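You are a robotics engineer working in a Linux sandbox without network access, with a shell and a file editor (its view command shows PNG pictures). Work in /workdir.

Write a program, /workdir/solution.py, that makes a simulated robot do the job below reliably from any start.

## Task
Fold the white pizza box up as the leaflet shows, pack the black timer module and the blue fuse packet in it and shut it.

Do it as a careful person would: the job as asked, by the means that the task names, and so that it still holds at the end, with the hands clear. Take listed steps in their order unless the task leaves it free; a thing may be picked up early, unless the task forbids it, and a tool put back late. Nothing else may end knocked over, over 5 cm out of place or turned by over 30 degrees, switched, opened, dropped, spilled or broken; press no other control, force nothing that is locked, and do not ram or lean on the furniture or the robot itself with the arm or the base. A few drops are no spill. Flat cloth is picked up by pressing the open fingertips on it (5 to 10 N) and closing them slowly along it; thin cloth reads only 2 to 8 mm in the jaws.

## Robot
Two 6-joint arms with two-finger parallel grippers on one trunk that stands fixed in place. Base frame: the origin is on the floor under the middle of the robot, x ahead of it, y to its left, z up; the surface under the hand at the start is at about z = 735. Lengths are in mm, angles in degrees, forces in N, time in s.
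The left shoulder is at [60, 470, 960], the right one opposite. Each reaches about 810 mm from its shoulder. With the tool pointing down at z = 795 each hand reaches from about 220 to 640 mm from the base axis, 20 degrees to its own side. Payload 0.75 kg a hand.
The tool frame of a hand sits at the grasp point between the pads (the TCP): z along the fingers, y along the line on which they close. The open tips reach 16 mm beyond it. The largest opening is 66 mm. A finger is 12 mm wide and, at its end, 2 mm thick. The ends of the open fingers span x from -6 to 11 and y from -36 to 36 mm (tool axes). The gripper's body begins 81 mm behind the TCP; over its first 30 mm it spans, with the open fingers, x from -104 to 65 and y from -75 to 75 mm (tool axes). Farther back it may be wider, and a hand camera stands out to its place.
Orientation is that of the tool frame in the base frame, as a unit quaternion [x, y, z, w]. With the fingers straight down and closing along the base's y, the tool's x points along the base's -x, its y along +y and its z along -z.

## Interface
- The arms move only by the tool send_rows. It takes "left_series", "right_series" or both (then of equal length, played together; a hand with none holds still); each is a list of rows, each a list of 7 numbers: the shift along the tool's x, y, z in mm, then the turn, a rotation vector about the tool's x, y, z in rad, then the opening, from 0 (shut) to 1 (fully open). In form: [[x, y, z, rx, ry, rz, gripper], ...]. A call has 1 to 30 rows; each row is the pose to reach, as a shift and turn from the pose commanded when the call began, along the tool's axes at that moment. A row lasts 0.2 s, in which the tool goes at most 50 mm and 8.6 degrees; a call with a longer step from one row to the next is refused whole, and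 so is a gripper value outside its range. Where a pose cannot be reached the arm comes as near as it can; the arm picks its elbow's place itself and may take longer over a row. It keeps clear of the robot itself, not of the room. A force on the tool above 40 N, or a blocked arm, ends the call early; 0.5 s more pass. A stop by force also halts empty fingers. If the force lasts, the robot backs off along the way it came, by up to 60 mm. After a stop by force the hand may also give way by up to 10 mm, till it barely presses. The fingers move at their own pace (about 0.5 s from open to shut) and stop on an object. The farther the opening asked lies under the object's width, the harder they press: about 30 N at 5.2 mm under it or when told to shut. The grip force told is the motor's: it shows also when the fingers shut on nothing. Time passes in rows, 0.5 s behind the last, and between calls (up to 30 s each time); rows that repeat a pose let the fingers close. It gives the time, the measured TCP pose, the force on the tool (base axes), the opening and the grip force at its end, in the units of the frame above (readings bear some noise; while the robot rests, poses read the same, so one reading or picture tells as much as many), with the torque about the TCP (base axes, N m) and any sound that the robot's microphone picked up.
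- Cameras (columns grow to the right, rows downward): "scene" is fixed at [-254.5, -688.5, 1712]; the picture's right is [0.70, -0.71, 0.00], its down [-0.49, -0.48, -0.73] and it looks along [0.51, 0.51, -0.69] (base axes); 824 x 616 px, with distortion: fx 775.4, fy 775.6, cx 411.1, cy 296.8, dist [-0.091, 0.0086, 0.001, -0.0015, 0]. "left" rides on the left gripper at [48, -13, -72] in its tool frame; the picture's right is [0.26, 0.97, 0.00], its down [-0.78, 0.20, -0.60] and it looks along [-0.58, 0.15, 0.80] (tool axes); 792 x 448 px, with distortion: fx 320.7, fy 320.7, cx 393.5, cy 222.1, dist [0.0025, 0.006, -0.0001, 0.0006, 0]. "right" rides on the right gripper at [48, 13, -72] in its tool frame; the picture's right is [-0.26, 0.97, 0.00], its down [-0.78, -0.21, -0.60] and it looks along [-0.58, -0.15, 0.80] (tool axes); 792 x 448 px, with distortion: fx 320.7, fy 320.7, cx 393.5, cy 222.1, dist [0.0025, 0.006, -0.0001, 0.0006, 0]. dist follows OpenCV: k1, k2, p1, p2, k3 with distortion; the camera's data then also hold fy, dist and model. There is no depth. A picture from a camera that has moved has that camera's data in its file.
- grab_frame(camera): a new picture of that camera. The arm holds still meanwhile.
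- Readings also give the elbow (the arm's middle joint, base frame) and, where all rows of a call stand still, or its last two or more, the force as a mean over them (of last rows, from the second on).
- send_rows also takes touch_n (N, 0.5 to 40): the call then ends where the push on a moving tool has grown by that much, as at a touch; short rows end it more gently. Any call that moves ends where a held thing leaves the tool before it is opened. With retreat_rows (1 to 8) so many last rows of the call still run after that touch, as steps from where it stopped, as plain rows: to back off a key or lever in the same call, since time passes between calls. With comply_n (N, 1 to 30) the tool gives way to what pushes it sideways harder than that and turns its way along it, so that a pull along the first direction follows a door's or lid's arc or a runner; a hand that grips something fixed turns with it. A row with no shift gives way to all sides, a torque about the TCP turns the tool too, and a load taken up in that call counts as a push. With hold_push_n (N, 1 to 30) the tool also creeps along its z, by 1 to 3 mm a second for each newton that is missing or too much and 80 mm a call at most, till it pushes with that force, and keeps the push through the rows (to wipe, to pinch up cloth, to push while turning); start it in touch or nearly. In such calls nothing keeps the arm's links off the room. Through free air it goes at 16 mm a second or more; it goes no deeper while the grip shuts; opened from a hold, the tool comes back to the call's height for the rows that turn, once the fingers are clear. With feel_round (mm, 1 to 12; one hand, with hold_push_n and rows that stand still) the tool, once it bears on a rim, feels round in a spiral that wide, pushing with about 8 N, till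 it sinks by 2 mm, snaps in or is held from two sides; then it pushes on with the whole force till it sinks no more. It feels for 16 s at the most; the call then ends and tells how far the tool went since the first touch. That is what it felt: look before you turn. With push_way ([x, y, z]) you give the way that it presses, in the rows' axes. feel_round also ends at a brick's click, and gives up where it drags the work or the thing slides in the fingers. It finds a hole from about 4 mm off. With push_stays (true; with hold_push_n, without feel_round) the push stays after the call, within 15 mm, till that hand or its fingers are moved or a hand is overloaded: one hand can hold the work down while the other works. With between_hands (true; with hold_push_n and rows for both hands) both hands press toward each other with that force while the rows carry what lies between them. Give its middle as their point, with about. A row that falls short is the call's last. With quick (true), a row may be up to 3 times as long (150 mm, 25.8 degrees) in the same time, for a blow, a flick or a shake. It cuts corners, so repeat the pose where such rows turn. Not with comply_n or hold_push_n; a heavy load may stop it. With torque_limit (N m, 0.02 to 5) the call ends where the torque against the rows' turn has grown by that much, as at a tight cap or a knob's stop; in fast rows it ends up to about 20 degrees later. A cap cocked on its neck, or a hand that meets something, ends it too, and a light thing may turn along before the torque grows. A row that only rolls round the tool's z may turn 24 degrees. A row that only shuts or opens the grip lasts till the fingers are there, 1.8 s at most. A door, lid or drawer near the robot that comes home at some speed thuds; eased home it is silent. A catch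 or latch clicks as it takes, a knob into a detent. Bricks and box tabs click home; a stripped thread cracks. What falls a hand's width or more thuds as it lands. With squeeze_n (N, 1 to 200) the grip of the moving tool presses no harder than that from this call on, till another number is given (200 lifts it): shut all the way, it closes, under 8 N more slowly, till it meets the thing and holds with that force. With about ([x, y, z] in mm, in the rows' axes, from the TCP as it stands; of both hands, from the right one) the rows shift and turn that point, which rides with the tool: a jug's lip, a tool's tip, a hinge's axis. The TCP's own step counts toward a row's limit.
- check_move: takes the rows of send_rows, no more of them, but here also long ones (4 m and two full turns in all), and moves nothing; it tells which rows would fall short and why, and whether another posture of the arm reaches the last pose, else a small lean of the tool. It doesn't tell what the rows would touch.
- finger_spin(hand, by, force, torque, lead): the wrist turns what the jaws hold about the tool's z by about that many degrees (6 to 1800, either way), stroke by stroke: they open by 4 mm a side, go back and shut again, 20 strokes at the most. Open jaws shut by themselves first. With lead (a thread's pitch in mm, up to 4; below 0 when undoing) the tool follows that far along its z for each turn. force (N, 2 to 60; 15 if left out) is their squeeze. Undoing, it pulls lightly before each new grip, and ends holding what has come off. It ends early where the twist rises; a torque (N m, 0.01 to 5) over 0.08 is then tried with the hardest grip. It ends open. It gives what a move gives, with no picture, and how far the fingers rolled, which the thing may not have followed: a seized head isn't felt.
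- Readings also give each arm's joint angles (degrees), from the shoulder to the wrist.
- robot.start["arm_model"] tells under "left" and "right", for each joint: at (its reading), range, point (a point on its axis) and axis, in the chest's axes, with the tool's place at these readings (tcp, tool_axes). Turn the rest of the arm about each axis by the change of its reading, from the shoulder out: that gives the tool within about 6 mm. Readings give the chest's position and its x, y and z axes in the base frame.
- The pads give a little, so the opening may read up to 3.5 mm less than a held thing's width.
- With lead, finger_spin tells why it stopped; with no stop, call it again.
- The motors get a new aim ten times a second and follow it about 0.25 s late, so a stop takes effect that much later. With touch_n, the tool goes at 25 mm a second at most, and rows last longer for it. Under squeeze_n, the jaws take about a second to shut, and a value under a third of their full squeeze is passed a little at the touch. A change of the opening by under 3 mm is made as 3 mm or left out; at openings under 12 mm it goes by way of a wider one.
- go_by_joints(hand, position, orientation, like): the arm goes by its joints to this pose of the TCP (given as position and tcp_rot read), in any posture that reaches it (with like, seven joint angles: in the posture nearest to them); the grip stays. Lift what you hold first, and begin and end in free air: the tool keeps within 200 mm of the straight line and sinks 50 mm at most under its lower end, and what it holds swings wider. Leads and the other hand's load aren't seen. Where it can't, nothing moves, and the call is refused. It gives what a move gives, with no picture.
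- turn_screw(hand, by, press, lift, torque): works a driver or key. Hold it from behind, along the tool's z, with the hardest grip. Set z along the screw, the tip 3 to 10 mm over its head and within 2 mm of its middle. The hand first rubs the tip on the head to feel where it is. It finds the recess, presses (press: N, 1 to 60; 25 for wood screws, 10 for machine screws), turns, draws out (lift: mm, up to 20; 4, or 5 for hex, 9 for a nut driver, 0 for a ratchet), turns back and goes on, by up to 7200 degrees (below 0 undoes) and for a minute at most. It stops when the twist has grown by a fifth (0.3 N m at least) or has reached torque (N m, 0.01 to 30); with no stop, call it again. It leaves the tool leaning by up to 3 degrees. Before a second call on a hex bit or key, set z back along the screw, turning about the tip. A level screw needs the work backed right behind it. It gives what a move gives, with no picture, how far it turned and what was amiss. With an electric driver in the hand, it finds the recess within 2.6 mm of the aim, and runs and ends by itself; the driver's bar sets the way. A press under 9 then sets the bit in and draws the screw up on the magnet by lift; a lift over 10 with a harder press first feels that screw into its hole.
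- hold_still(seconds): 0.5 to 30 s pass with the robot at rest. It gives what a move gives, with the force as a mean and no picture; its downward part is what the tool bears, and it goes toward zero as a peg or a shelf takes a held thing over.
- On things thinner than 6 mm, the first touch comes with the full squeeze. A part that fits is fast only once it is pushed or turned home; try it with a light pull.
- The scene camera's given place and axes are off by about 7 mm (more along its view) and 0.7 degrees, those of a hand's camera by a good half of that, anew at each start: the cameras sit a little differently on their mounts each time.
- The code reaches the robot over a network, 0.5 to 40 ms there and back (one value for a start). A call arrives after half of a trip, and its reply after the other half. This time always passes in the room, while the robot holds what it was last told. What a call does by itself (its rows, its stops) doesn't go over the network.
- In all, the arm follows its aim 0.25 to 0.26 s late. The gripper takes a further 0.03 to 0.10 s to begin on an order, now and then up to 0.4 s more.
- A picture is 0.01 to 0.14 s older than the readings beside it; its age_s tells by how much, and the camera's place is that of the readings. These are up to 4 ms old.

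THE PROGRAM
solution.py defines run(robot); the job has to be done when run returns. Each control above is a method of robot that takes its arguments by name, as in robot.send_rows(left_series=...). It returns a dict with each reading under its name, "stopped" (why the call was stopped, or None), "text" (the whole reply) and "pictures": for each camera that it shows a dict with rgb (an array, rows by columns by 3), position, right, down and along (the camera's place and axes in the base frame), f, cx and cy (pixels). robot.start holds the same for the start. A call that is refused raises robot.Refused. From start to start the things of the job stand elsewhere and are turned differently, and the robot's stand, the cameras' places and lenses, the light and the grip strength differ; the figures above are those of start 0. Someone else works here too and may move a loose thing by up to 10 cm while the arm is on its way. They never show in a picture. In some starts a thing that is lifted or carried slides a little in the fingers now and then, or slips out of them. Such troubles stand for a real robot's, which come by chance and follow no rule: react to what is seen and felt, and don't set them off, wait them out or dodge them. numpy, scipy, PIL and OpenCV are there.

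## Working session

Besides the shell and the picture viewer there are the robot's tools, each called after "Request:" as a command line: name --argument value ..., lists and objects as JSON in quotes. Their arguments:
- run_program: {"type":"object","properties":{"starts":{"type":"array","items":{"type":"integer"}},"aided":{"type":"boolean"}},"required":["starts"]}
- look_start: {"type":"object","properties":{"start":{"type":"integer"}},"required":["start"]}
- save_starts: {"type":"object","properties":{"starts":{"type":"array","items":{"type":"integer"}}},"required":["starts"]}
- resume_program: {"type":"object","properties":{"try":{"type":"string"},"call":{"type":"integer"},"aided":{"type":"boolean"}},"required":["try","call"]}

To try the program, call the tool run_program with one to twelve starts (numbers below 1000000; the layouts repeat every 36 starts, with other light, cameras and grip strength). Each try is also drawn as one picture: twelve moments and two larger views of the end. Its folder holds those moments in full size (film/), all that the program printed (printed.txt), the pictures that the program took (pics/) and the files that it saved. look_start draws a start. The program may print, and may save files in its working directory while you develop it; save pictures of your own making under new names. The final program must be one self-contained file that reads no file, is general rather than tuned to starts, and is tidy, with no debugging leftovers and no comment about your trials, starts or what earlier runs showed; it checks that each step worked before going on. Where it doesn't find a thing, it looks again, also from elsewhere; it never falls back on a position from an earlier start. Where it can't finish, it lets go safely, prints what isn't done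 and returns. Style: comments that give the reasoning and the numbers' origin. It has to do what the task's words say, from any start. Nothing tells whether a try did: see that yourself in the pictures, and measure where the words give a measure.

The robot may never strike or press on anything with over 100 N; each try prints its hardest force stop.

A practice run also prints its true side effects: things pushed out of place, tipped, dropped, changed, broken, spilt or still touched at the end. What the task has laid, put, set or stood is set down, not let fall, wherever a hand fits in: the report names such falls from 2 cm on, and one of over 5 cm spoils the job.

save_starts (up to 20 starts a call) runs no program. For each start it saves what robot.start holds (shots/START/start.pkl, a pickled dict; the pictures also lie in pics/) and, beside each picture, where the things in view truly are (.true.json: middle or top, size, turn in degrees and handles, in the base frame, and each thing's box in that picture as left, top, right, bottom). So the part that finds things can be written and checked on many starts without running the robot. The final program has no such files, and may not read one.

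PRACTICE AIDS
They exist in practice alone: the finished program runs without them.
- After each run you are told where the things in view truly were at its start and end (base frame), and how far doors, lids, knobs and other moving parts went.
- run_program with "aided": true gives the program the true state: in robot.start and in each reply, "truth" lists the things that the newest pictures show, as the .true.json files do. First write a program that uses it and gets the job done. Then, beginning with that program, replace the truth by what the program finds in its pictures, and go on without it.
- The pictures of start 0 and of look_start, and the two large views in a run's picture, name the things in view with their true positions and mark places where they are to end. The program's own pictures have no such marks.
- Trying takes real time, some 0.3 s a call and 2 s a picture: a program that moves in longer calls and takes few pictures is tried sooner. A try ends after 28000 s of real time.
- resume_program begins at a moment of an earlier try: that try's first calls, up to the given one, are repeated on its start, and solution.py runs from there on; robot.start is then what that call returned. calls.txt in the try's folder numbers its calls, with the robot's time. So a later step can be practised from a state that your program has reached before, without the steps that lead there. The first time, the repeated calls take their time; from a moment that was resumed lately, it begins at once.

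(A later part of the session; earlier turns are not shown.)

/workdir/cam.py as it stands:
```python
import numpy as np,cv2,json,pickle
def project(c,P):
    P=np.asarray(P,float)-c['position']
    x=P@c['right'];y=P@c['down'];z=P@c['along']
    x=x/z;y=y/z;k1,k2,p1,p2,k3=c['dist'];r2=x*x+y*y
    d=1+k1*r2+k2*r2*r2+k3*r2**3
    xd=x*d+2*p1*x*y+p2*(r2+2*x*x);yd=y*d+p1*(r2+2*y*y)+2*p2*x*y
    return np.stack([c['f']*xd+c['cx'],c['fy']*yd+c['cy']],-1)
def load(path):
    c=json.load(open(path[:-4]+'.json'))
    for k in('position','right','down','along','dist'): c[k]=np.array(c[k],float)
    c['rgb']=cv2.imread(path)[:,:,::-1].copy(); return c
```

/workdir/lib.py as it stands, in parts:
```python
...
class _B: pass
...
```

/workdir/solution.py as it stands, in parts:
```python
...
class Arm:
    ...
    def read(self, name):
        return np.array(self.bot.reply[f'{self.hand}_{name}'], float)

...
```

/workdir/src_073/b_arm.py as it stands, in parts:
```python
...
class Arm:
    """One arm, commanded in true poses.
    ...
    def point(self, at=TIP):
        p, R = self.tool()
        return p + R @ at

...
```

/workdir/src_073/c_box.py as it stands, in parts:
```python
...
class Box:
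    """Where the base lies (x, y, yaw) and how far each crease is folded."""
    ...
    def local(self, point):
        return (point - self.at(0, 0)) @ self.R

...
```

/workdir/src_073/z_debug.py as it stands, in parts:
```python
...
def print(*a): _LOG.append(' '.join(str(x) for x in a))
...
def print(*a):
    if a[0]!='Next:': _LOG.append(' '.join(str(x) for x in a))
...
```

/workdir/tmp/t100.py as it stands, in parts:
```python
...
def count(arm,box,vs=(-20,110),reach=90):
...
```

```bash
cd /workdir && cat src/z_debug.py | head -130; cat > tmp/t111.py <<'EOF'
from lib import *
for run,n in(('069_start186',328),('069_start186',356),('053_start51',268),('053_start51',305),('069_start192',268),('069_start174',309),('069_start198',250)):
    d=f'/workdir/runs/{run}';rec=pickle.load(open(d+'/rec.pkl','rb'));st=pickle.load(open(d+'/state.pkl','rb'))
    box=Box(*st['truth'][n]);print(run,n,box.place)
    for i in range(n-19,n):
        k,a,x=rec[i]
        if 'left_position' not in x: continue
        s=f"{i+1} {k[:4]} {len(a.get('left_series',a.get('right_series',[]))):2d} "
        for h in('left','right'):
            arm=_B();bot=_B();bot.reply=x;arm=Arm(bot,h);arm.cal=st['cal'][h=='right']
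            s+=f"| {box.local(arm.point())} w{x[h+'_grip_width']:.1f} F{np.array(x[h+'_ft_force'])@box.R} "
        print(s,'click'*('click' in str(x.get('heard'))))
EOF
./py tmp/t111.py | head -64
```

```text
# ---------------- practice-only helpers
import builtins,traceback,pickle
np.set_printoptions(precision=1,suppress=True,linewidth=200)
_LOG=[];_REC=[];_N=[0];TRUTH={}
def print(*a): _LOG.append(' '.join(str(x) for x in a))
class _Spy:
    def __init__(s,r): s._r=r;s.start=r.start;s.Refused=r.Refused;_tr(r.start)
    def __getattr__(s,k):
        f=getattr(s._r,k)
        def g(**kw):
            _N[0]+=1
            r=f(**kw);_tr(r)
            if r.get('stopped'): print('  [stopped]',_N[0],r['stopped'][:140])
            for a,b in r.items():
                if 'reach' in a or 'sound' in a or not a.startswith(('left','right','time','chest','taken','stop','text','pictures','truth','hardest','the ')): print('  [key]',_N[0],a[:12],str(b)[:130])
            for l in r['text'].split('\n'):
                if not l.startswith(('left','right','time','chest','taken','stop','hardest','heard')): print('  [txt]',_N[0],l[:140])
            _REC.append((k,kw,{a:b for a,b in r.items() if a not in('pictures','text')}))
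            return r
        return g
def _tr(r):
    for e in r.get('truth') or []: TRUTH[e['name'].replace('white pizza box ','')]=dict(e,n=_N[0])
TN={'white pizza box':('base',0,0),'front wall':('front',0,-83.2),'wall top':('top',0,-108.2),'inner wall':('inner',0,-132.5),'back wall':('back',0,83.3),'lid':('lid',0,161.3),'lid flap':('flap',0,234.9)}
for w,s,t in(('left',-1,'-'),('right',1,'+')):
    TN.update({w+' side':('side'+t,s*113.2,0),w+' front ear':('front ear'+t,s*113,-85.3),w+' back ear':('back ear'+t,s*113,82.6),w+' lid wing':('wing'+t,s*102.7,164)})
def true_box():
    last=max(e['n'] for e in TRUTH.values());b=TRUTH['white pizza box']
    box=Box((*b['centre'][:2],b['yaw']),{TN[n][0]:e['now'] for n,e in TRUTH.items() if n in TN and 'now' in e})
    use=[n for n,e in TRUTH.items() if n in TN and e['n']>=last-1]
    def res(x):
        R,t=box.but(place=x).frames();return np.concatenate([(t[NAMES.index(TN[n][0])]+R[NAMES.index(TN[n][0])]@[*TN[n][1:],0]-TRUTH[n]['centre'])[:2] for n in use]+[(x-box.place)*.05])
    return box.but(place=least_squares(res,box.place,loss='soft_l1').x)
def short(n): return (''.join(w[0] for w in n.split()) if ' ' in n else n[:2])+(n[-1] if n[-1] in '+-' else '')
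def angles(b=None):
    b=b or true_box();return f'#{_N[0]} '+' '.join(f"{short(n)}={a:.0f}" for n,a in b.angle.items() if abs(a)>=1.5)+f" |{b.place}"

import time,base64,zlib
STATE=dict(marks={},gauge=None);RESUME=None;OVERRIDE=False;_T0=time.time()
def mine():
    t=true_box();a,b=STATE['gauge'];return t.but(place=[*(b.origin+b.R@a.R.T@(t.origin-a.origin))[:2],wrap(t.place[2]+b.place[2]-a.place[2])])
def off(box,t):
    last=max(e['n'] for e in TRUTH.values());fresh={TN[n][0] for n,e in TRUTH.items() if n in TN and e['n']>=last-1}
    d=difference(box.place,t.place);da={n:box.angle[n]-t.angle[n] for n in NAMES if n in fresh}
    return d,da,f'off {d} '+' '.join(f'{short(n)}{a:+.0f}' for n,a in da.items() if abs(a)>2.5)
_track=track
def track(views,box,result,*a):
    n=_N[0]-len(views);STATE['marks'][n]=(box.place,box.angle,dict(result),STATE.get('stage',0));t0=time.process_time()
    b=_track(views,box,result,*a)
    if not TRUTH: print('  look',n,angles(b) if b else None);return b
    t=mine();STATE.setdefault('truth',{})[n]=(t.place,t.angle)
    if b:
        d,da,text=off(b,t);c,e=agreement(views,b);bad=norm(d*SLIDE_MM)>6 or max(abs(a) for n,a in da.items() if n not in('top','inner'))>7
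        print('  look',n,angles(t).split(' ',1)[1],text,f'{c.sum():.0f}/{e.sum()} {time.process_time()-t0:.1f}s','BAD'*int(bad))
    else: print('  look',n,angles(t),'LOST')
    return t if OVERRIDE and (not b or bad) else b
_glance=Eyes.glance
def glance(self,arm,*a,**k):
    before=self.box;view=self.view;vs=[]
    self.view=lambda c:(vs.append(view(c)),vs[0])[1]
    try: _glance(self,arm,*a,**k)
    finally:
        del self.view;c,e=agreement(vs,self.box);STATE.setdefault('glances',{})[_N[0]]=(before.place,before.angle,a)
        print('    glance',_N[0],arm.hand,f'{c.sum():.0f}/{e.sum()}',difference(self.box.place,before.place),off(self.box,mine())[2] if TRUTH else '')
Eyes.glance=glance
def main(robot):
    if RESUME: _N[0]=RESUME[0]
    J=Job(robot);E=J.eyes;first=0
    if RESUME:
        STATE.update(pickle.loads(zlib.decompress(base64.b64decode(RESUME[1]))));E.room=Room.__new__(Room);E.room.__dict__.update(STATE['room'])
        if STATE.get('g'): STATE['gauge']=[Box(p) for p in STATE['g']]
        for a,c in zip(J.bot.arms,STATE['cal']): a.cal=c;a.forget()
        J.bot.restate();place,angle,result,first=STATE['marks'][RESUME[0]];E.box=Box(place,angle);STATE['stage']=first
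    else:
        E.calibrate();STATE.update(cal=[a.cal for a in J.bot.arms],room=E.room.__dict__,place=E.box.place);result={}
        if TRUTH: STATE['gauge']=true_box(),E.box;STATE['g']=[b.place for b in STATE['gauge']]
    J.look(result);stages=leaflet(Box(STATE['place']))
    for i in range(first,min(len(stages),LAST+1)):
        STATE['stage']=i;J.finish(stages[i],sum(stages[i+1:],[]));print(f"-- stage {i} done, robot {J.bot.reply['time_s']:.0f} s, real {time.time()-_T0:.0f} s")
    J.bot.hold(10);J.look()
    if LAST>8: J.finish(stages[-1],[]);print('-- all done')
LAST=99
class Enough(Exception): pass
def fine(cls,rows=3,stop=True):
    old=cls.run;eng=cls.engage
    def engage(self,*a): eng(self,*a);Bot.ROWS=rows
    def run(self):
        try: old(self)
        except Trouble as t:
            print('trouble',t)
            if not stop: raise
        finally: Bot.ROWS=30
        if stop: raise Enough
    cls.run=run;cls.engage=engage
def run(robot):
    try: main(_Spy(robot))
    except Exception: print(traceback.format_exc()[-900:]);builtins.print(traceback.format_exc()[-200:])
    open('log.txt','w').write('\n'.join(_LOG).replace('np.float64','')+'\n');pickle.dump(_REC,open('rec.pkl','wb'));STATE['gauge']=None;pickle.dump(STATE,open('state.pkl','wb'))
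_settle=Arm.settle
def settle(self):
    _settle(self)
    if self.short()>3 or norm(self.read('ft_force'))>12: print('    short',_N[0],round(self.short(),1),self.read('ft_force'))
Arm.settle=settle
def _wrap(cls,name,before=None,after=None):
    old=getattr(cls,name)
    def new(self,*a,**k):
        if before: before(self,*a)
        r=old(self,*a,**k)
        if after: after(self,r,*a)
        return r
    setattr(cls,name,new)
_wrap(Step,'perform',lambda s,e,*plan:print('STEP',s,round(s._score),list(plan)))
_wrap(Step,'plan',after=lambda s,r,*a:setattr(s,'_score',r[0]))
for _c in(Slide,Draw): _wrap(_c,'perform',lambda m,e:print('slide',m.move,round(m.score),m.ways,m.hand))
_wrap(Good,'match',after=lambda g,r,*a:setattr(g,'_best',max(r[0],getattr(g,'_best',0))))
_wrap(Good,'find',lambda g,*a:setattr(g,'_best',0),lambda g,r,*a:print('    find',_N[0],g.name,r,round(g._best,2),g.foot,g.yaw))
_wrap(Eyes,'fit_arms',after=lambda e,r,shots:len(shots)>10 and print('misfit',np.round(r,1),e.box.place))
_wrap(Shut,'steer',after=lambda s,r,*a:print('    steer',round(r,1),*(x@s.box.R[:,1:] for x in s.extra.values())))
_bp=best_place
def best_place(*a):
    r=_bp(*a);print('goal',PLACES[r[0]],round(r[1]));return r
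def attempt(self,action,*a):
    try: action(*a);return True
    except Exception as t:
        print('Trying again:',t if isinstance(t,Trouble) else 'BUG '+traceback.format_exc()[-600:]);self.let_go();return False
Job.attempt=attempt
def print(*a):
    if a[0]!='Next:': _LOG.append(' '.join(str(x) for x in a))
_wrap(Good,'unmoved',lambda g,*a:setattr(g,'_best',0),lambda g,r,*a:print('    near',_N[0],g.name,r,round(g._best,2)))
069_start186 328 [ 387.5   57.6 -129.9]Traceback (most recent call last):
  File "/workdir/tmp/t111.py", line 10, in <module>
    arm=_B();bot=_B();bot.reply=x;arm=Arm(bot,h);arm.cal=st['cal'][h=='right']
        ^^
NameError: name '_B' is not defined
```

```bash
cd /workdir && sed -i 's/^from lib import \*/from lib import *\nfrom lib import _B/' tmp/t111.py && ./py tmp/t111.py | head -80
```

```text
069_start186 328 [ 387.5   57.6 -129.9]
310 send  6 | [-22.4 -56.9  20.6] w19.0 F[-0.9  3.1  4.8] | [23.1 23.8  4.7] w0.0 F[ 3.3 -0.  23.5]  
311 hold  0 | [-22.5 -56.6  20.5] w17.8 F[-1.3 -0.2  5.2] | [23.5 23.8  3.7] w0.0 F[ 3.5 -0.5 23.3]  
312 hold  0 | [-22.5 -56.9  21. ] w17.3 F[-1.9  1.4  4.2] | [23.5 23.8  3.7] w0.0 F[ 3.2  0.3 24.2]  
313 hold  0 | [-22.  -57.2  20.8] w17.0 F[-1.9  1.3  3.9] | [23.5 23.8  3.7] w0.0 F[ 3.9  0.4 23.5]  
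314 send  2 | [-22.  -57.2  20.8] w17.3 F[-0.3  0.1  4.1] | [23.5 23.8  3.7] w0.0 F[ 2.7  0.5 22.3]  
315 send 25 | [-22.2 -57.7  21.1] w17.0 F[-0.4  1.2  2.8] | [ 72.6 -62.4  54.6] w0.0 F[4.9 0.7 0.9]  
316 send  1 | [-22.2 -57.7  21.1] w16.8 F[-1.2 -0.2  2.4] | [ 71.3 -62.6  55. ] w0.0 F[-4.9 -1.3 -1.5]  
317 send  1 | [-22.2 -57.7  21.1] w16.8 F[-1.4  0.3  3.1] | [ 74.4 -62.6  55.6] w0.0 F[-4.2 -1.8 -0.9]  
318 send  1 | [-22.2 -57.7  21.1] w16.8 F[-0.3  0.9  3.6] | [ 76.2 -60.4  54.4] w0.0 F[3.4 0.9 0.4]  
319 send  6 | [-22.4 -57.8  21. ] w17.0 F[-2.   0.3  3.4] | [ 80.  -58.6  45.7] w0.0 F[-0.4 -2.3 22.4]  
320 send  5 | [-22.2 -57.9  21. ] w17.3 F[ 2.2 -3.4  6.3] | [ 80.  -58.6  45.7] w0.0 F[-0.8 -0.7 22.1]  
321 send  5 | [-22.2 -58.4  20.7] w17.3 F[ 1.3  1.4 16.3] | [ 80.  -58.6  45.7] w0.0 F[-0.6 -0.7 21.1]  
322 send  5 | [-22.2 -58.1  21. ] w17.3 F[ 1.2  0.7 21.1] | [ 79.3 -58.8  46.2] w0.0 F[-0.3 -1.5 20.7]  
323 send  5 | [-22.3 -58.4  20.6] w17.3 F[ 1.7  3.6 27.7] | [ 79.3 -58.6  46.2] w0.0 F[-3.1 -1.8 22.2]  
324 send  7 | [-20.6 -57.2  24.3] w40.2 F[ 0.4  0.6 -1.9] | [ 80.2 -59.4  45.7] w0.0 F[-2.1 -0.  23.2]  
325 send  5 | [-21.3 -55.2  26.4] w40.2 F[-0.3  0.9 -0.6] | [ 88.7 -52.9  84.4] w0.0 F[-3.5 -1.4 -2. ]  
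326 send  3 | [-22.9 -57.7  83.3] w40.2 F[ 0.5 -0.3 -2.3] | [ 88.8 -51.9  84.3] w0.0 F[-4.1 -1.2 -1.7]  
327 send 30 | [-35.4 -66.3 205. ] w65.9 F[-0.8  0.9 -1.9] | [170.4  41.  303. ] w65.9 F[ 0.8  0.8 -2.3]  
328 send  6 | [-38.5 -67.1 210.2] w65.9 F[ 0.7  0.9 -2. ] | [200.8  53.6 329.9] w65.9 F[ 0.2  0.1 -1.2]  
069_start186 356 [ 387.2   62.2 -126.5]
338 send  6 | [-17.6 -40.9  38.1] w31.2 F[-2.6 -8.  26.5] | [28.4 33.2  1.4] w0.0 F[ 1.5  1.  22.9]  
339 hold  0 | [-17.7 -41.6  37.7] w30.6 F[-3.2 -8.7 27.1] | [28.4 33.2  1.4] w0.0 F[ 2.7 -0.3 22. ]  
340 hold  0 | [-17.7 -41.6  37.7] w30.1 F[-2.8 -7.4 27.2] | [28.4 33.2  1.4] w0.0 F[ 1.9  0.8 23.5]  
341 hold  0 | [-17.7 -41.6  37.7] w29.1 F[-3.5 -9.8 26.5] | [28.4 33.2  1.4] w0.0 F[ 1.9  0.5 23. ]  
342 send  2 | [-18.3 -42.   37.4] w29.4 F[-3.1 -7.8 24.1] | [28.4 33.2  1.4] w0.0 F[ 2.4  0.1 24. ]  
343 send 30 | [-17.8 -41.9  36.7] w29.3 F[-2.1 -6.5 21.9] | [78.9 34.3 85.7] w0.0 F[-6.1 -0.4 -1.5]  
344 send 16 | [-18.2 -42.2  35. ] w29.0 F[-2.  -7.1 21.1] | [ 72.1 -55.   54.9] w0.0 F[3.2 0.9 0.8]  
345 send  6 | [-18.2 -41.5  34.5] w29.0 F[-1.3 -5.  18.9] | [ 73.9 -52.6  49.8] w0.0 F[ 0.5  0.5 25.7]  
346 send  5 | [-17.9 -42.8  34.2] w28.8 F[ 1.8 -2.1 -2.1] | [ 74.5 -52.3  49.2] w0.0 F[ 1.1  1.1 27.8]  
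347 send  5 | [-18.4 -43.1  33.8] w28.3 F[-0.1  0.5 16.7] | [ 74.5 -52.3  49.2] w0.0 F[ 0.3  0.6 26.6]  
348 send  5 | [-18.2 -43.4  32.2] w27.5 F[ 1.   1.  22.5] | [ 74.2 -52.4  49.4] w0.0 F[-1.2  1.6 26.1]  
349 send  5 | [-22.1 -57.2   9.7] w18.7 F[-0.6 -0.6  1. ] | [ 75.  -51.5  46.4] w0.0 F[1.  0.6 5. ]  
350 go_b  0 | [-23.2 -58.5   9.4] w15.2 F[ 0.7  0.3 12.1] | [ 74.1 -50.6  47. ] w0.0 F[1.2 0.4 2.9]  
351 go_b  0 | [-22.9 -58.5   9.5] w14.7 F[ 0.6  1.3 12.3] | [ 74.2 -50.1  46.6] w0.0 F[-1.7  1.  24.6]  
352 send  7 | [-22.7 -58.7   8.7] w40.0 F[-0.3  3.9 -2.5] | [ 74.8 -49.7  45.6] w0.0 F[-3.3  0.6 20.1]  click
353 send  5 | [-22.8 -59.4   8.3] w40.0 F[ 0.2  4.4 -2.6] | [ 89.3 -55.6  85.8] w0.0 F[-3.3 -0.9 -0.6]  
354 send  3 | [-24.8 -57.4  69.4] w40.0 F[-0.6  0.1 -1.9] | [ 90.1 -55.5  86. ] w0.0 F[-4.7 -1.1 -1.9]  
355 send 30 | [-87.2 -96.1 211.1] w65.9 F[ 0.6  1.4 -1.6] | [234.4  63.8 329.9] w65.6 F[ 2.6 -0.5 -2.7]  
356 send  5 | [-38.6 -62.6 209. ] w65.9 F[-1.5 -4.  -0.9] | [210.1  43.3 329.2] w65.6 F[ 4.4  0.8 -1.6]  
053_start51 268 [ 415.7  101.  -129.9]
250 send 15 | [  4.1 -48.9  16.3] w20.5 F[-0.4  4.4  4.6] | [44.6 35.   4. ] w0.0 F[ 2.3 -0.7 23.7]  
251 send  6 | [  4.3 -48.8  16.8] w20.0 F[-1.   5.2  3. ] | [44.6 35.   4. ] w0.0 F[ 2.  -1.1 22.6]  
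252 hold  0 | [  4.3 -48.8  16.8] w19.6 F[0.4 2.5 2.7] | [44.6 35.   4. ] w0.0 F[ 2.2  0.4 22. ]  
253 hold  0 | [  4.3 -49.5  16.4] w19.2 F[0.5 2.9 2.5] | [44.6 35.   4. ] w0.0 F[ 1.   0.1 22. ]  
254 hold  0 | [  4.3 -49.2  17.2] w18.8 F[-0.5  2.3  3. ] | [44.6 35.   4. ] w0.0 F[ 0.3 -0.3 23.1]  
255 send  2 | [  4.3 -49.2  17.2] w18.9 F[0.3 3.4 2.7] | [44.6 35.   4. ] w0.0 F[ 0.6 -1.5 22.2]  
256 send 16 | [  4.3 -49.9  16.8] w18.4 F[0.8 2.3 2.7] | [ 95.9 -49.6  56.1] w0.0 F[3.6 1.7 0.5]  
257 send  1 | [  4.3 -49.9  16.8] w18.3 F[0.4 2.4 1.9] | [ 94.7 -48.3  55.8] w0.0 F[3.6 1.1 1.3]  
258 send  1 | [  4.3 -49.9  16.8] w18.3 F[-0.5  2.3  2.2] | [ 97.  -51.2  54.6] w0.0 F[-5.4 -2.  -2.3]  
259 send  1 | [  4.3 -49.9  16.8] w18.2 F[-0.5  2.3  2. ] | [ 97.3 -50.4  55.3] w0.0 F[-4.3 -1.9 -1.6]  
260 send  6 | [  4.3 -50.6  16.4] w18.2 F[-0.2  2.9  1.3] | [101.6 -48.8  46.7] w0.0 F[ 0.9  0.8 25.9]  
261 send  5 | [  3.9 -50.   16.3] w18.5 F[ 1.2 -2.7 10.4] | [101.7 -49.   46.7] w0.0 F[ 0.2  0.9 26.5]  
262 send  5 | [  4.4 -50.1  16.2] w18.6 F[ 0.7  1.4 18. ] | [101.7 -49.   46.7] w0.0 F[ 0.5  1.6 26.8]  
263 send  5 | [  4.1 -49.7  15.7] w18.7 F[ 1.7  1.8 24.9] | [101.4 -49.1  46.8] w0.0 F[ 0.6  0.7 26.4]  
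264 send  5 | [  4.1 -49.3  15.7] w18.7 F[ 1.5  2.6 27. ] | [101.4 -49.1  46.8] w0.0 F[ 1.7  0.3 26.4]  
265 send  7 | [  4.7 -49.7  16.7] w40.5 F[ 0.6 -0.5 -2.7] | [101.8 -49.2  46.7] w0.0 F[ 1.3  0.5 25.6]  
266 send  5 | [  4.2 -47.8  18.4] w40.6 F[-0.2  1.  -0.2] | [115.6 -52.5  85. ] w0.0 F[-5.9 -2.  -0.9]  
267 send  3 | [  2.1 -50.3  74.3] w40.9 F[0.3 1.  0.3] | [116.2 -52.2  85.2] w0.0 F[-4.7 -1.5 -1.9]  
268 send 30 | [ 14.2 -61.4 272.4] w65.9 F[ 0.5  1.2 -1.3] | [212.2 105.8 330.5] w65.8 F[-0.1  0.2 -2. ]  
053_start51 305 [ 388.3   59.8 -118.7]
288 send  1 | [ -19.8 -109.1   57.8] w66.0 F[ 0.1 -1.5  2.3] | [24.8 27.2  2.9] w0.0 F[ 4.7 -1.2 25.3]  
289 send  1 | [ -19.1 -111.7   55.1] w66.0 F[1.1 0.  2.2] | [24.5 27.3  3. ] w0.0 F[ 4.3 -1.2 24.2]  
290 send  1 | [ -19.6 -108.9   57.1] w66.0 F[ 0.7 -0.7 -2. ] | [24.5 27.3  3. ] w0.0 F[ 4.5 -1.  24.8]  
291 send  1 | [ -20.9 -108.9   56. ] w66.0 F[-0.5  2.1 -1.6] | [24.5 27.3  3. ] w0.0 F[ 4.2 -0.4 24.3]  
292 send 24 | [-16.6 -57.   14.8] w15.2 F[0.2 2.3 2.3] | [24.2 27.5  3.2] w0.0 F[ 4.5 -1.3 25.4]  
293 send  6 | [-17.  -59.7  14.6] w8.4 F[-1.8 -0.3  3.9] | [24.2 27.5  3.2] w0.0 F[ 4.3 -1.4 24.3]  
294 send  2 | [-17.2 -60.   14.2] w8.6 F[-2.8 -1.9  4.9] | [24.2 27.5  3.2] w0.0 F[ 4.6 -1.  24.5]  
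295 send 16 | [-16.9 -58.6  14.6] w8.6 F[-0.1  0.6  1. ] | [ 74.5 -57.6  55.4] w0.0 F[3.6 0.6 0.5]  
296 send  1 | [-17.  -58.2  14.5] w8.6 F[-0.   0.9  1.7] | [ 72.3 -56.1  55.5] w0.0 F[4.6 0.7 2.1]  
297 send  1 | [-17.  -58.2  14.5] w8.6 F[-1.1  0.4  1.8] | [ 72.3 -57.   54.9] w0.0 F[-0.3 -0.5  0.5]  
298 send  1 | [-17.  -58.2  14.5] w8.6 F[0.3 0.7 0.7] | [ 72.9 -55.9  54.1] w0.0 F[-4.3 -1.5 -1.9]  
299 send  6 | [-16.4 -58.2  14.4] w8.7 F[-1.3  0.7  0.6] | [ 76.6 -54.4  47.8] w0.0 F[ 0.6  1.  26.8]  click
300 send  5 | [-16.2 -58.4  14.7] w8.8 F[0.3 2.6 9.1] | [ 76.6 -54.2  47. ] w0.0 F[-0.3  0.5 24.4]  
301 send  7 | [-15.2 -56.6  16.4] w39.5 F[-0.8  0.5 -1.2] | [ 76.9 -54.2  46.6] w0.0 F[-1.6  0.5 24.1]  
302 send  4 | [-15.1 -55.9  16.8] w39.5 F[ 0.2  0.5 -1.3] | [ 89.5 -55.1  82.5] w0.0 F[-3.9 -0.5 -2.1]  
303 send  3 | [-14.8 -59.   73.5] w39.5 F[ 0.6  0.1 -3.3] | [ 90.3 -55.3  82.7] w0.0 F[-4.4  0.9 -1.4]  
304 send 30 | [-28.6 -53.1 243. ] w65.5 F[-0.6  0.9 -1.6] | [208.3  15.  332.2] w66.0 F[ 0.5 -0.1 -2.5]  
305 send  7 | [-48.6 -57.5 272.9] w65.5 F[ 0.7  0.5 -1.2] | [208.   15.1 332.7] w66.0 F[ 0.3  0.4 -1.5]  
069_start192 268 [425.    1.9 -60.6]
```

```bash
cd /workdir && cat > tmp/t112.py <<'EOF'
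from lib import *
from lib import _B
for d in sorted(glob.glob('/workdir/runs/0[56]*_start*')):
    try: rec=pickle.load(open(d+'/rec.pkl','rb'));st=pickle.load(open(d+'/state.pkl','rb'))
    except Exception: continue
    if 'RESUME=(' in open(d+'/solution.py').read() or int(d.split('/')[-1][:3])<55: continue
    steps_=[l for l in open(d+'/log.txt') if l.startswith('STEP roll')]
    for n,l in zip([n for n in sorted(st['marks']) if 'inner' in st['marks'][n][2]],steps_):
        i=max([i for i in range(n-25,n) if rec[i][1].get('squeeze_n')==16] or [0])
        if not i: continue
        h='left' if 'left_series' in rec[i][1] else 'right';j=i-1
        while rec[j][0]=='hold_still': j-=1
        box=Box(*st['truth'][n]);bot=_B();bot.reply=rec[j][2];arm=Arm(bot,h);arm.cal=st['cal'][h=='right']
        print(d.split('/')[-1],n,h[0],' '.join(f"{rec[k][2][h+'_grip_width']:.1f}" for k in range(j-1,i+1)),'F%.0f'%rec[j][2][h+'_grip_force'],box.local(arm.point()),'top %.0f'%box.angle['top'],box.place.round(),l[16:].strip()[:40])
EOF
./py tmp/t112.py; python3 - <<'EOF'
import glob
for d in sorted(glob.glob('/workdir/runs/07[0-4]_start*')):
    L=[l.split() for l in open(d+'/calls.txt')];t=0;s=''
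    for n,tt,_,k,*r in L:
        dt=float(tt)-t;t=float(tt);s+='H' if k=='hold_still' and 2.3<dt<3.0 else ' '
    print(d.split('/')[-1][4:].replace('start',''),s.split(),open(d+'/printed.txt').read().count('roll front'),end=' | ')
EOF
```

```text
055_start36 356 r 11.8 8.2 8.5 F28 [ 17.9 -60.6  16.7] top 82 [402.  20. -20.] 1 ['right', (20, 1, 0), [((0, 38), 270, 
055_start40 270 r 10.8 8.3 8.5 F33 [ 16.4 -59.1  14.9] top 85 [384.  -1. -50.] 1 ['right', (20, 1, 30), [((-20, 30), 0,
055_start53 302 r 9.8 8.0 8.2 F29 [ 18.  -58.3  16. ] top 80 [443. -19. -60.] -2 ['right', (20, 1, 30), [((-20, 38), 0
055_start59 325 l 11.5 8.3 8.3 F23 [-14.  -57.4  18.7] top 84 [ 382.   42. -129.] 0 ['left', (-20, -1, 30), [((20, 30), 21
055_start63 275 r 16.9 8.5 8.6 F25 [ 20.1 -60.3  17. ] top 83 [383.   3. -40.] 2 ['right', (20, 1, 15), [((0, 30), 300,
055_start65 307 l 15.0 8.2 8.6 F28 [-17.6 -58.7  17.4] top 89 [ 441.   21. -119.] -1 ['left', (-20, -1, 30), [((20, 30), 1
055_start66 317 l 16.6 8.5 8.5 F24 [-22.5 -59.   18.8] top 87 [ 425.   42. -130.] -1 ['left', (-20, -1, 30), [((20, 38), 1
055_start67 303 r 17.8 8.4 8.8 F30 [ 16.2 -60.2  17. ] top 88 [384.  43. -10.] -3 ['right', (20, 1, 0), [((0, 38), 270,
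055_start68 251 r 13.2 8.4 8.4 F15 [ 17.7 -60.9  19.4] top 80 [383. -17. -50.] 2 ['right', (20, 1, 30), [((-20, 30), 0,
055_start69 259 l 17.0 8.4 8.6 F28 [-18.6 -59.5  16. ] top 88 [ 384.   60. -130.] 0 ['left', (-20, -1, 30), [((20, 30), 21
055_start70 267 l 16.4 8.4 8.6 F27 [-21.  -57.1  17.5] top 87 [ 427.   36. -119.] -1 ['left', (-20, -1, 30), [((20, 30), 1
055_start71 271 r 11.3 8.2 8.2 F26 [ 21.7 -59.8  17.8] top 80 [386.  18. -40.] 1 ['right', (20, 1, 15), [((0, 30), 300,
056_start37 257 l 11.5 8.5 8.5 F25 [-17.7 -59.6  10.2] top 84 [ 401.   79. -130.] 0 ['left', (-20, -1, 15), [((20, 30), 18
056_start38 330 r 18.7 8.6 8.9 F23 [ 22.9 -62.1  25.9] top 80 [384.  24. -51.] -1 ['right', (20, 1, 30), [((-20, 38), 0
056_start39 302 l 29.9 29.9 2.1 F0 [-123.8   22.1   24.4] top 26 [445.  -1. -56.] -1 ['right', (20, 1, 30), [((-20, 38), 0
056_start39 342 r 11.4 8.3 8.3 F21 [ 17.9 -59.4  15.4] top 81 [402. -19. -40.] 4 ['right', (20, 1, 15), [((-20, 30), 0,
056_start41 251 r 11.6 8.2 8.2 F24 [ 22.9 -57.9  15.8] top 84 [380.  20. -40.] 1 ['right', (20, 1, 15), [((0, 30), 300,
056_start42 258 l 16.4 8.5 8.5 F22 [-21.2 -59.5  16. ] top 92 [ 382.   60. -130.] 0 ['left', (-20, -1, 30), [((20, 30), 21
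056_start45 248 r 10.7 8.4 8.6 F27 [ 19.9 -59.4  15.4] top 86 [383.  -1. -51.] 1 ['right', (20, 1, 30), [((-20, 30), 0,
056_start51 259 l 8.5 8.5 8.7 F22 [-23.7 -57.8   9.6] top 84 [ 403.   81. -129.] 0 ['left', (-20, -1, 15), [((20, 30), 18
056_start53 271 r 9.5 8.2 8.5 F29 [ 21.8 -58.4  14.9] top 83 [440. -20. -61.] -2 ['right', (20, 1, 30), [((-20, 38), 0
056_start64 350 r 10.4 8.1 8.5 F33 [ 18.6 -59.4   5.4] top 81 [380.  22. -39.] 1 ['right', (20, 1, 15), [((0, 30), 300,
056_start66 308 l 13.9 8.2 8.5 F33 [-17.8 -55.3  17.1] top 86 [ 380.   60. -128.] 0 ['left', (-20, -1, 30), [((20, 30), 21
056_start70 273 l 17.2 8.6 8.6 F13 [-20.1 -57.5  16.7] top 87 [ 421.   41. -120.] -1 ['left', (-20, -1, 30), [((20, 38), 1
056_start71 273 r 14.8 8.6 8.6 F19 [ 21.2 -61.   21.1] top 81 [384.  21. -40.] 1 ['right', (20, 1, 15), [((0, 30), 300,
060_start149 260 l 10.1 8.2 8.6 F26 [-21.7 -58.2   8.6] top 81 [ 401.   80. -129.] 0 ['left', (-20, -1, 15), [((20, 30), 18
060_start152 314 r 12.4 8.4 8.4 F22 [ 18.8 -59.1  14.8] top 83 [424.  -0. -60.] -1 ['right', (20, 1, 30), [((-20, 30), 3
060_start185 254 l 11.0 8.2 8.5 F33 [-21.1 -56.5   9.8] top 82 [ 422.   39. -120.] -1 ['left', (-20, -1, 30), [((20, 38), 1
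060_start188 285 r 20.0 16.7 8.4 8.6 F22 [ 13.2 -56.3  16.6] top 90 [404.  20.  -9.] -2 ['right', (20, 1, 0), [((0, 38), 270,
069_start174 309 l 15.2 8.4 8.4 F21 [-18.4 -58.1  15.8] top 80 [ 380.   61. -130.] 0 ['left', (-20, -1, 30), [((20, 30), 21
069_start177 255 r 8.2 8.2 8.5 F31 [ 18.2 -67.6   7. ] top 82 [381. -13. -46.] 2 ['right', (20, 1, 30), [((-20, 30), 0,
069_start180 351 r 11.5 8.3 8.6 F23 [ 20.2 -56.6  14.5] top 82 [401.  18. -20.] 1 ['right', (20, 1, 0), [((0, 38), 270, 
069_start183 256 r 11.2 8.3 8.6 F20 [ 21.7 -58.4  14.4] top 82 [383. -19. -51.] 2 ['right', (20, 1, 30), [((-20, 30), 0,
069_start186 328 l 19.4 19.0 17.8 17.3 17.0 17.3 F25 [-22.4 -56.9  20.6] top 52 [ 387.   58. -130.] 0 ['left', (-20, -1, 30), [((20, 30), 21
069_start186 356 l 33.4 31.2 30.6 30.1 29.1 29.4 F31 [-17.6 -40.9  38.1] top 88 [ 387.   62. -127.] 1 ['left', (-20, -1, 15), [((20, 30), 18
069_start189 246 r 11.3 8.6 8.6 F22 [ 20.2 -67.1   7.5] top 81 [382.   9. -45.] 1 ['right', (20, 1, 30), [((-20, 30), 0,
069_start192 268 r 16.8 8.4 8.7 F25 [ 17.4 -60.1  15.9] top 88 [425.   2. -61.] -1 ['right', (20, 1, 30), [((-20, 30), 3
069_start195 249 l 9.2 8.2 8.5 F31 [-19.9 -57.2   9.9] top 84 [ 399.   82. -130.] 1 ['left', (-20, -1, 15), [((20, 30), 18
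069_start198 250 r 19.8 19.2 18.7 15.9 8.3 8.6 F23 [ 17.4 -54.2  17. ] top 86 [382. -20. -51.] 2 ['right', (20, 1, 30), [((-20, 30), 0,
069_start201 280 r 14.1 8.1 8.4 F30 [ 20.9 -57.5  13.6] top 82 [381.  39. -40.] -2 ['right', (20, 1, 15), [((0, 30), 300
069_start204 258 l 15.5 8.5 8.5 F22 [-24.2 -60.   16.1] top 83 [ 420.   -1. -120.] 0 ['left', (-20, -1, 30), [((20, 38), 18
069_start207 281 r 11.0 8.4 8.6 F25 [ 19.5 -58.1  13.8] top 82 [380.  22. -51.] -1 ['right', (20, 1, 30), [((-20, 30), 0
217 [] 1 | 220 [] 1 | 223 [] 1 | 226 [] 1 | 229 [] 1 | 232 [] 1 | 235 [] 1 | 238 ['HHH', 'HHH'] 3 | 241 [] 1 | 244 [] 1 | 247 [] 1 | 250 ['HHH'] 2 | 226 [] 0 | 226 [] 1 | 254 [] 1 | 257 [] 1 | 260 ['HHH'] 1 | 263 [] 1 | 266 ['HHH'] 1 | 269 [] 1 | 272 [] 1 | 275 [] 1 | 278 [] 1 | 281 ['H'] 1 | 284 [] 1 | 288 [] 1 | 291 [] 1 | 294 ['HH'] 1 | 297 [] 1 | 300 ['HHH'] 2 | 303 [] 1 | 306 [] 1 | 309 [] 1 | 312 [] 1 | 315 [] 1 | 318 [] 1 | 321 [] 1 | 325 [] 1 | 328 [] 1 | 331 [] 1 | 334 [] 1 | 337 ['HHH', 'HHH', 'HHH', 'HHH', 'HHH'] 5 | 340 [] 1 | 343 [] 1 | 346 [] 1 | 349 [] 1 | 352 [] 1 | 355 [] 2 | 358 [] 1 | 
```

```bash
cd /workdir && cmp solution.py final_073.py && echo same && wc solution.py && python3 tmp/lint.py solution.py | head -30 && grep -n -i -E "trial|start [0-9]|debug|truth|open\(|pickle|imwrite" solution.py | head -30
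```

```text
same
  2243  15173 115246 solution.py
unused local elbow forearm_balls 168
unused local wrist forearm_balls 168
unused local b gaps 173
unused local p0 rows 282
unused local R0 rows 282
unused local p play 436
unused local R play 436
unused local width play 436
unused local i panel_points 519
unused local guess track 866
unused local place lookouts 1106
unused local axes lookouts 1106
unused local part genexpr 1268
unused local last gaps_to 1276
unused local u __init__ 1535
unused local v __init__ 1535
unused local s __init__ 1535
unused local flat work 1546
unused local square reach 1850
unused globals {'_', 'run', 'j'}
stored never read set()
read never defined {'extend', 'append'}
longest line 139
```

```bash
cd /workdir && grep -n "^class \|^def " solution.py
```

```text
27:class Trouble(Exception):
31:def unit(v):
35:def sind(a):
39:def cosd(a):
43:def atand(y, x):
47:def wrap(a):
51:def rmat(degrees):
56:def rvec(R):
60:def Ry(a):
64:def Rz(a):
68:def frame(z, y):
75:def leaning(way, tilt, y):
80:def steps(start, end, size):
100:def finger(side, width=OPEN):
108:def low_corner(R):
115:def chain(hand, q):
127:def solve(hand, p, R):
145:def joint_room(hand, p, R):
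161:def hand_balls(p, R, width):
168:def forearm_balls(hand, q):
173:def gaps(A, B):
179:class Pose:
197:class Arm:
305:class Path(list):
360:class Bot:
470:def both_halves(points):
507:def family(i):
515:def covers(name, point, margin=0.):
519:def panel_points():
532:class Box:
614:class View:
644:def sample(image, pixels, order=1, mode='nearest'):
648:def outline_points():
669:def card_on_ray(eye, points, R, t):
678:class Edges:
744:def fit_edges(edges, slopes, prior, spread, widths):
758:def search_place(views, box, shift, turn, blur, panels=None):
771:def merit(views, box, panels=None, reach=1.):
776:def search_angles(views, box, name, choices, price=.03, reach=1.):
785:def search_crease(views, box, name, price):
790:def refine(views, box, spread, widths, place_spread=(20, 20, 10), sway=np.zeros((0, 6))):
807:def refine_close(view, box, loose, fingertip):
813:def agreement(views, box):
820:def locate_camera(view, box, doubt):
832:def fit_front(views, box):
840:def fit_lid(views, box):
848:def fit_creases(views, box, names):
866:def track(views, box, result):
897:def from_above(view, height, cells=MAP):
906:def footprint(box, shape=MAP.shape[:2], corner=MAP[0, 0]):
915:def grown(cells, by):
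919:def blank_matches(view):
939:class Room:
991:def trunk_room(points):
997:def detail(image):
1002:class Good:
1048:def goods():
1059:def outward(arm, point):
1063:def parked(arm):
1067:def viewing(arm, target, R, distance):
1073:def reachable(arm, pose, margin=5):
1079:def posts(arm):
1090:class Eyes:
1258:class Strokes:
1298:class Team:
1342:def fingertip(point, direction, tilt, roll):
1349:def fingertip_ways(spots, directions=range(0, 360, 30), tilts=(15, 27, 40), rolls=(0, 90, -90)):
1360:def difference(a, b):
1364:def lying_room(room, box, places):
1374:def routes(room, box):
1389:def has_handle(box):
1393:def best_place(room, box, coming):
1424:def scoop(edge, d, slope, tilt, sign, skew, under):
1433:def wall_pinch(box, v, s, sign, lean):
1440:class Step:
1528:class Lift(Step):
1584:class Fold(Step):
1617:class Ear(Step):
1660:class Tip(Step):
1702:class Roll(Step):
1782:class Raise(Step):
1818:class Pack(Step):
1938:class Shut(Step):
2031:class Move:
2049:class Slide(Move):
2095:class Draw(Move):
2124:def leaflet(box):
2147:class Job:
2236:def run(robot):
```

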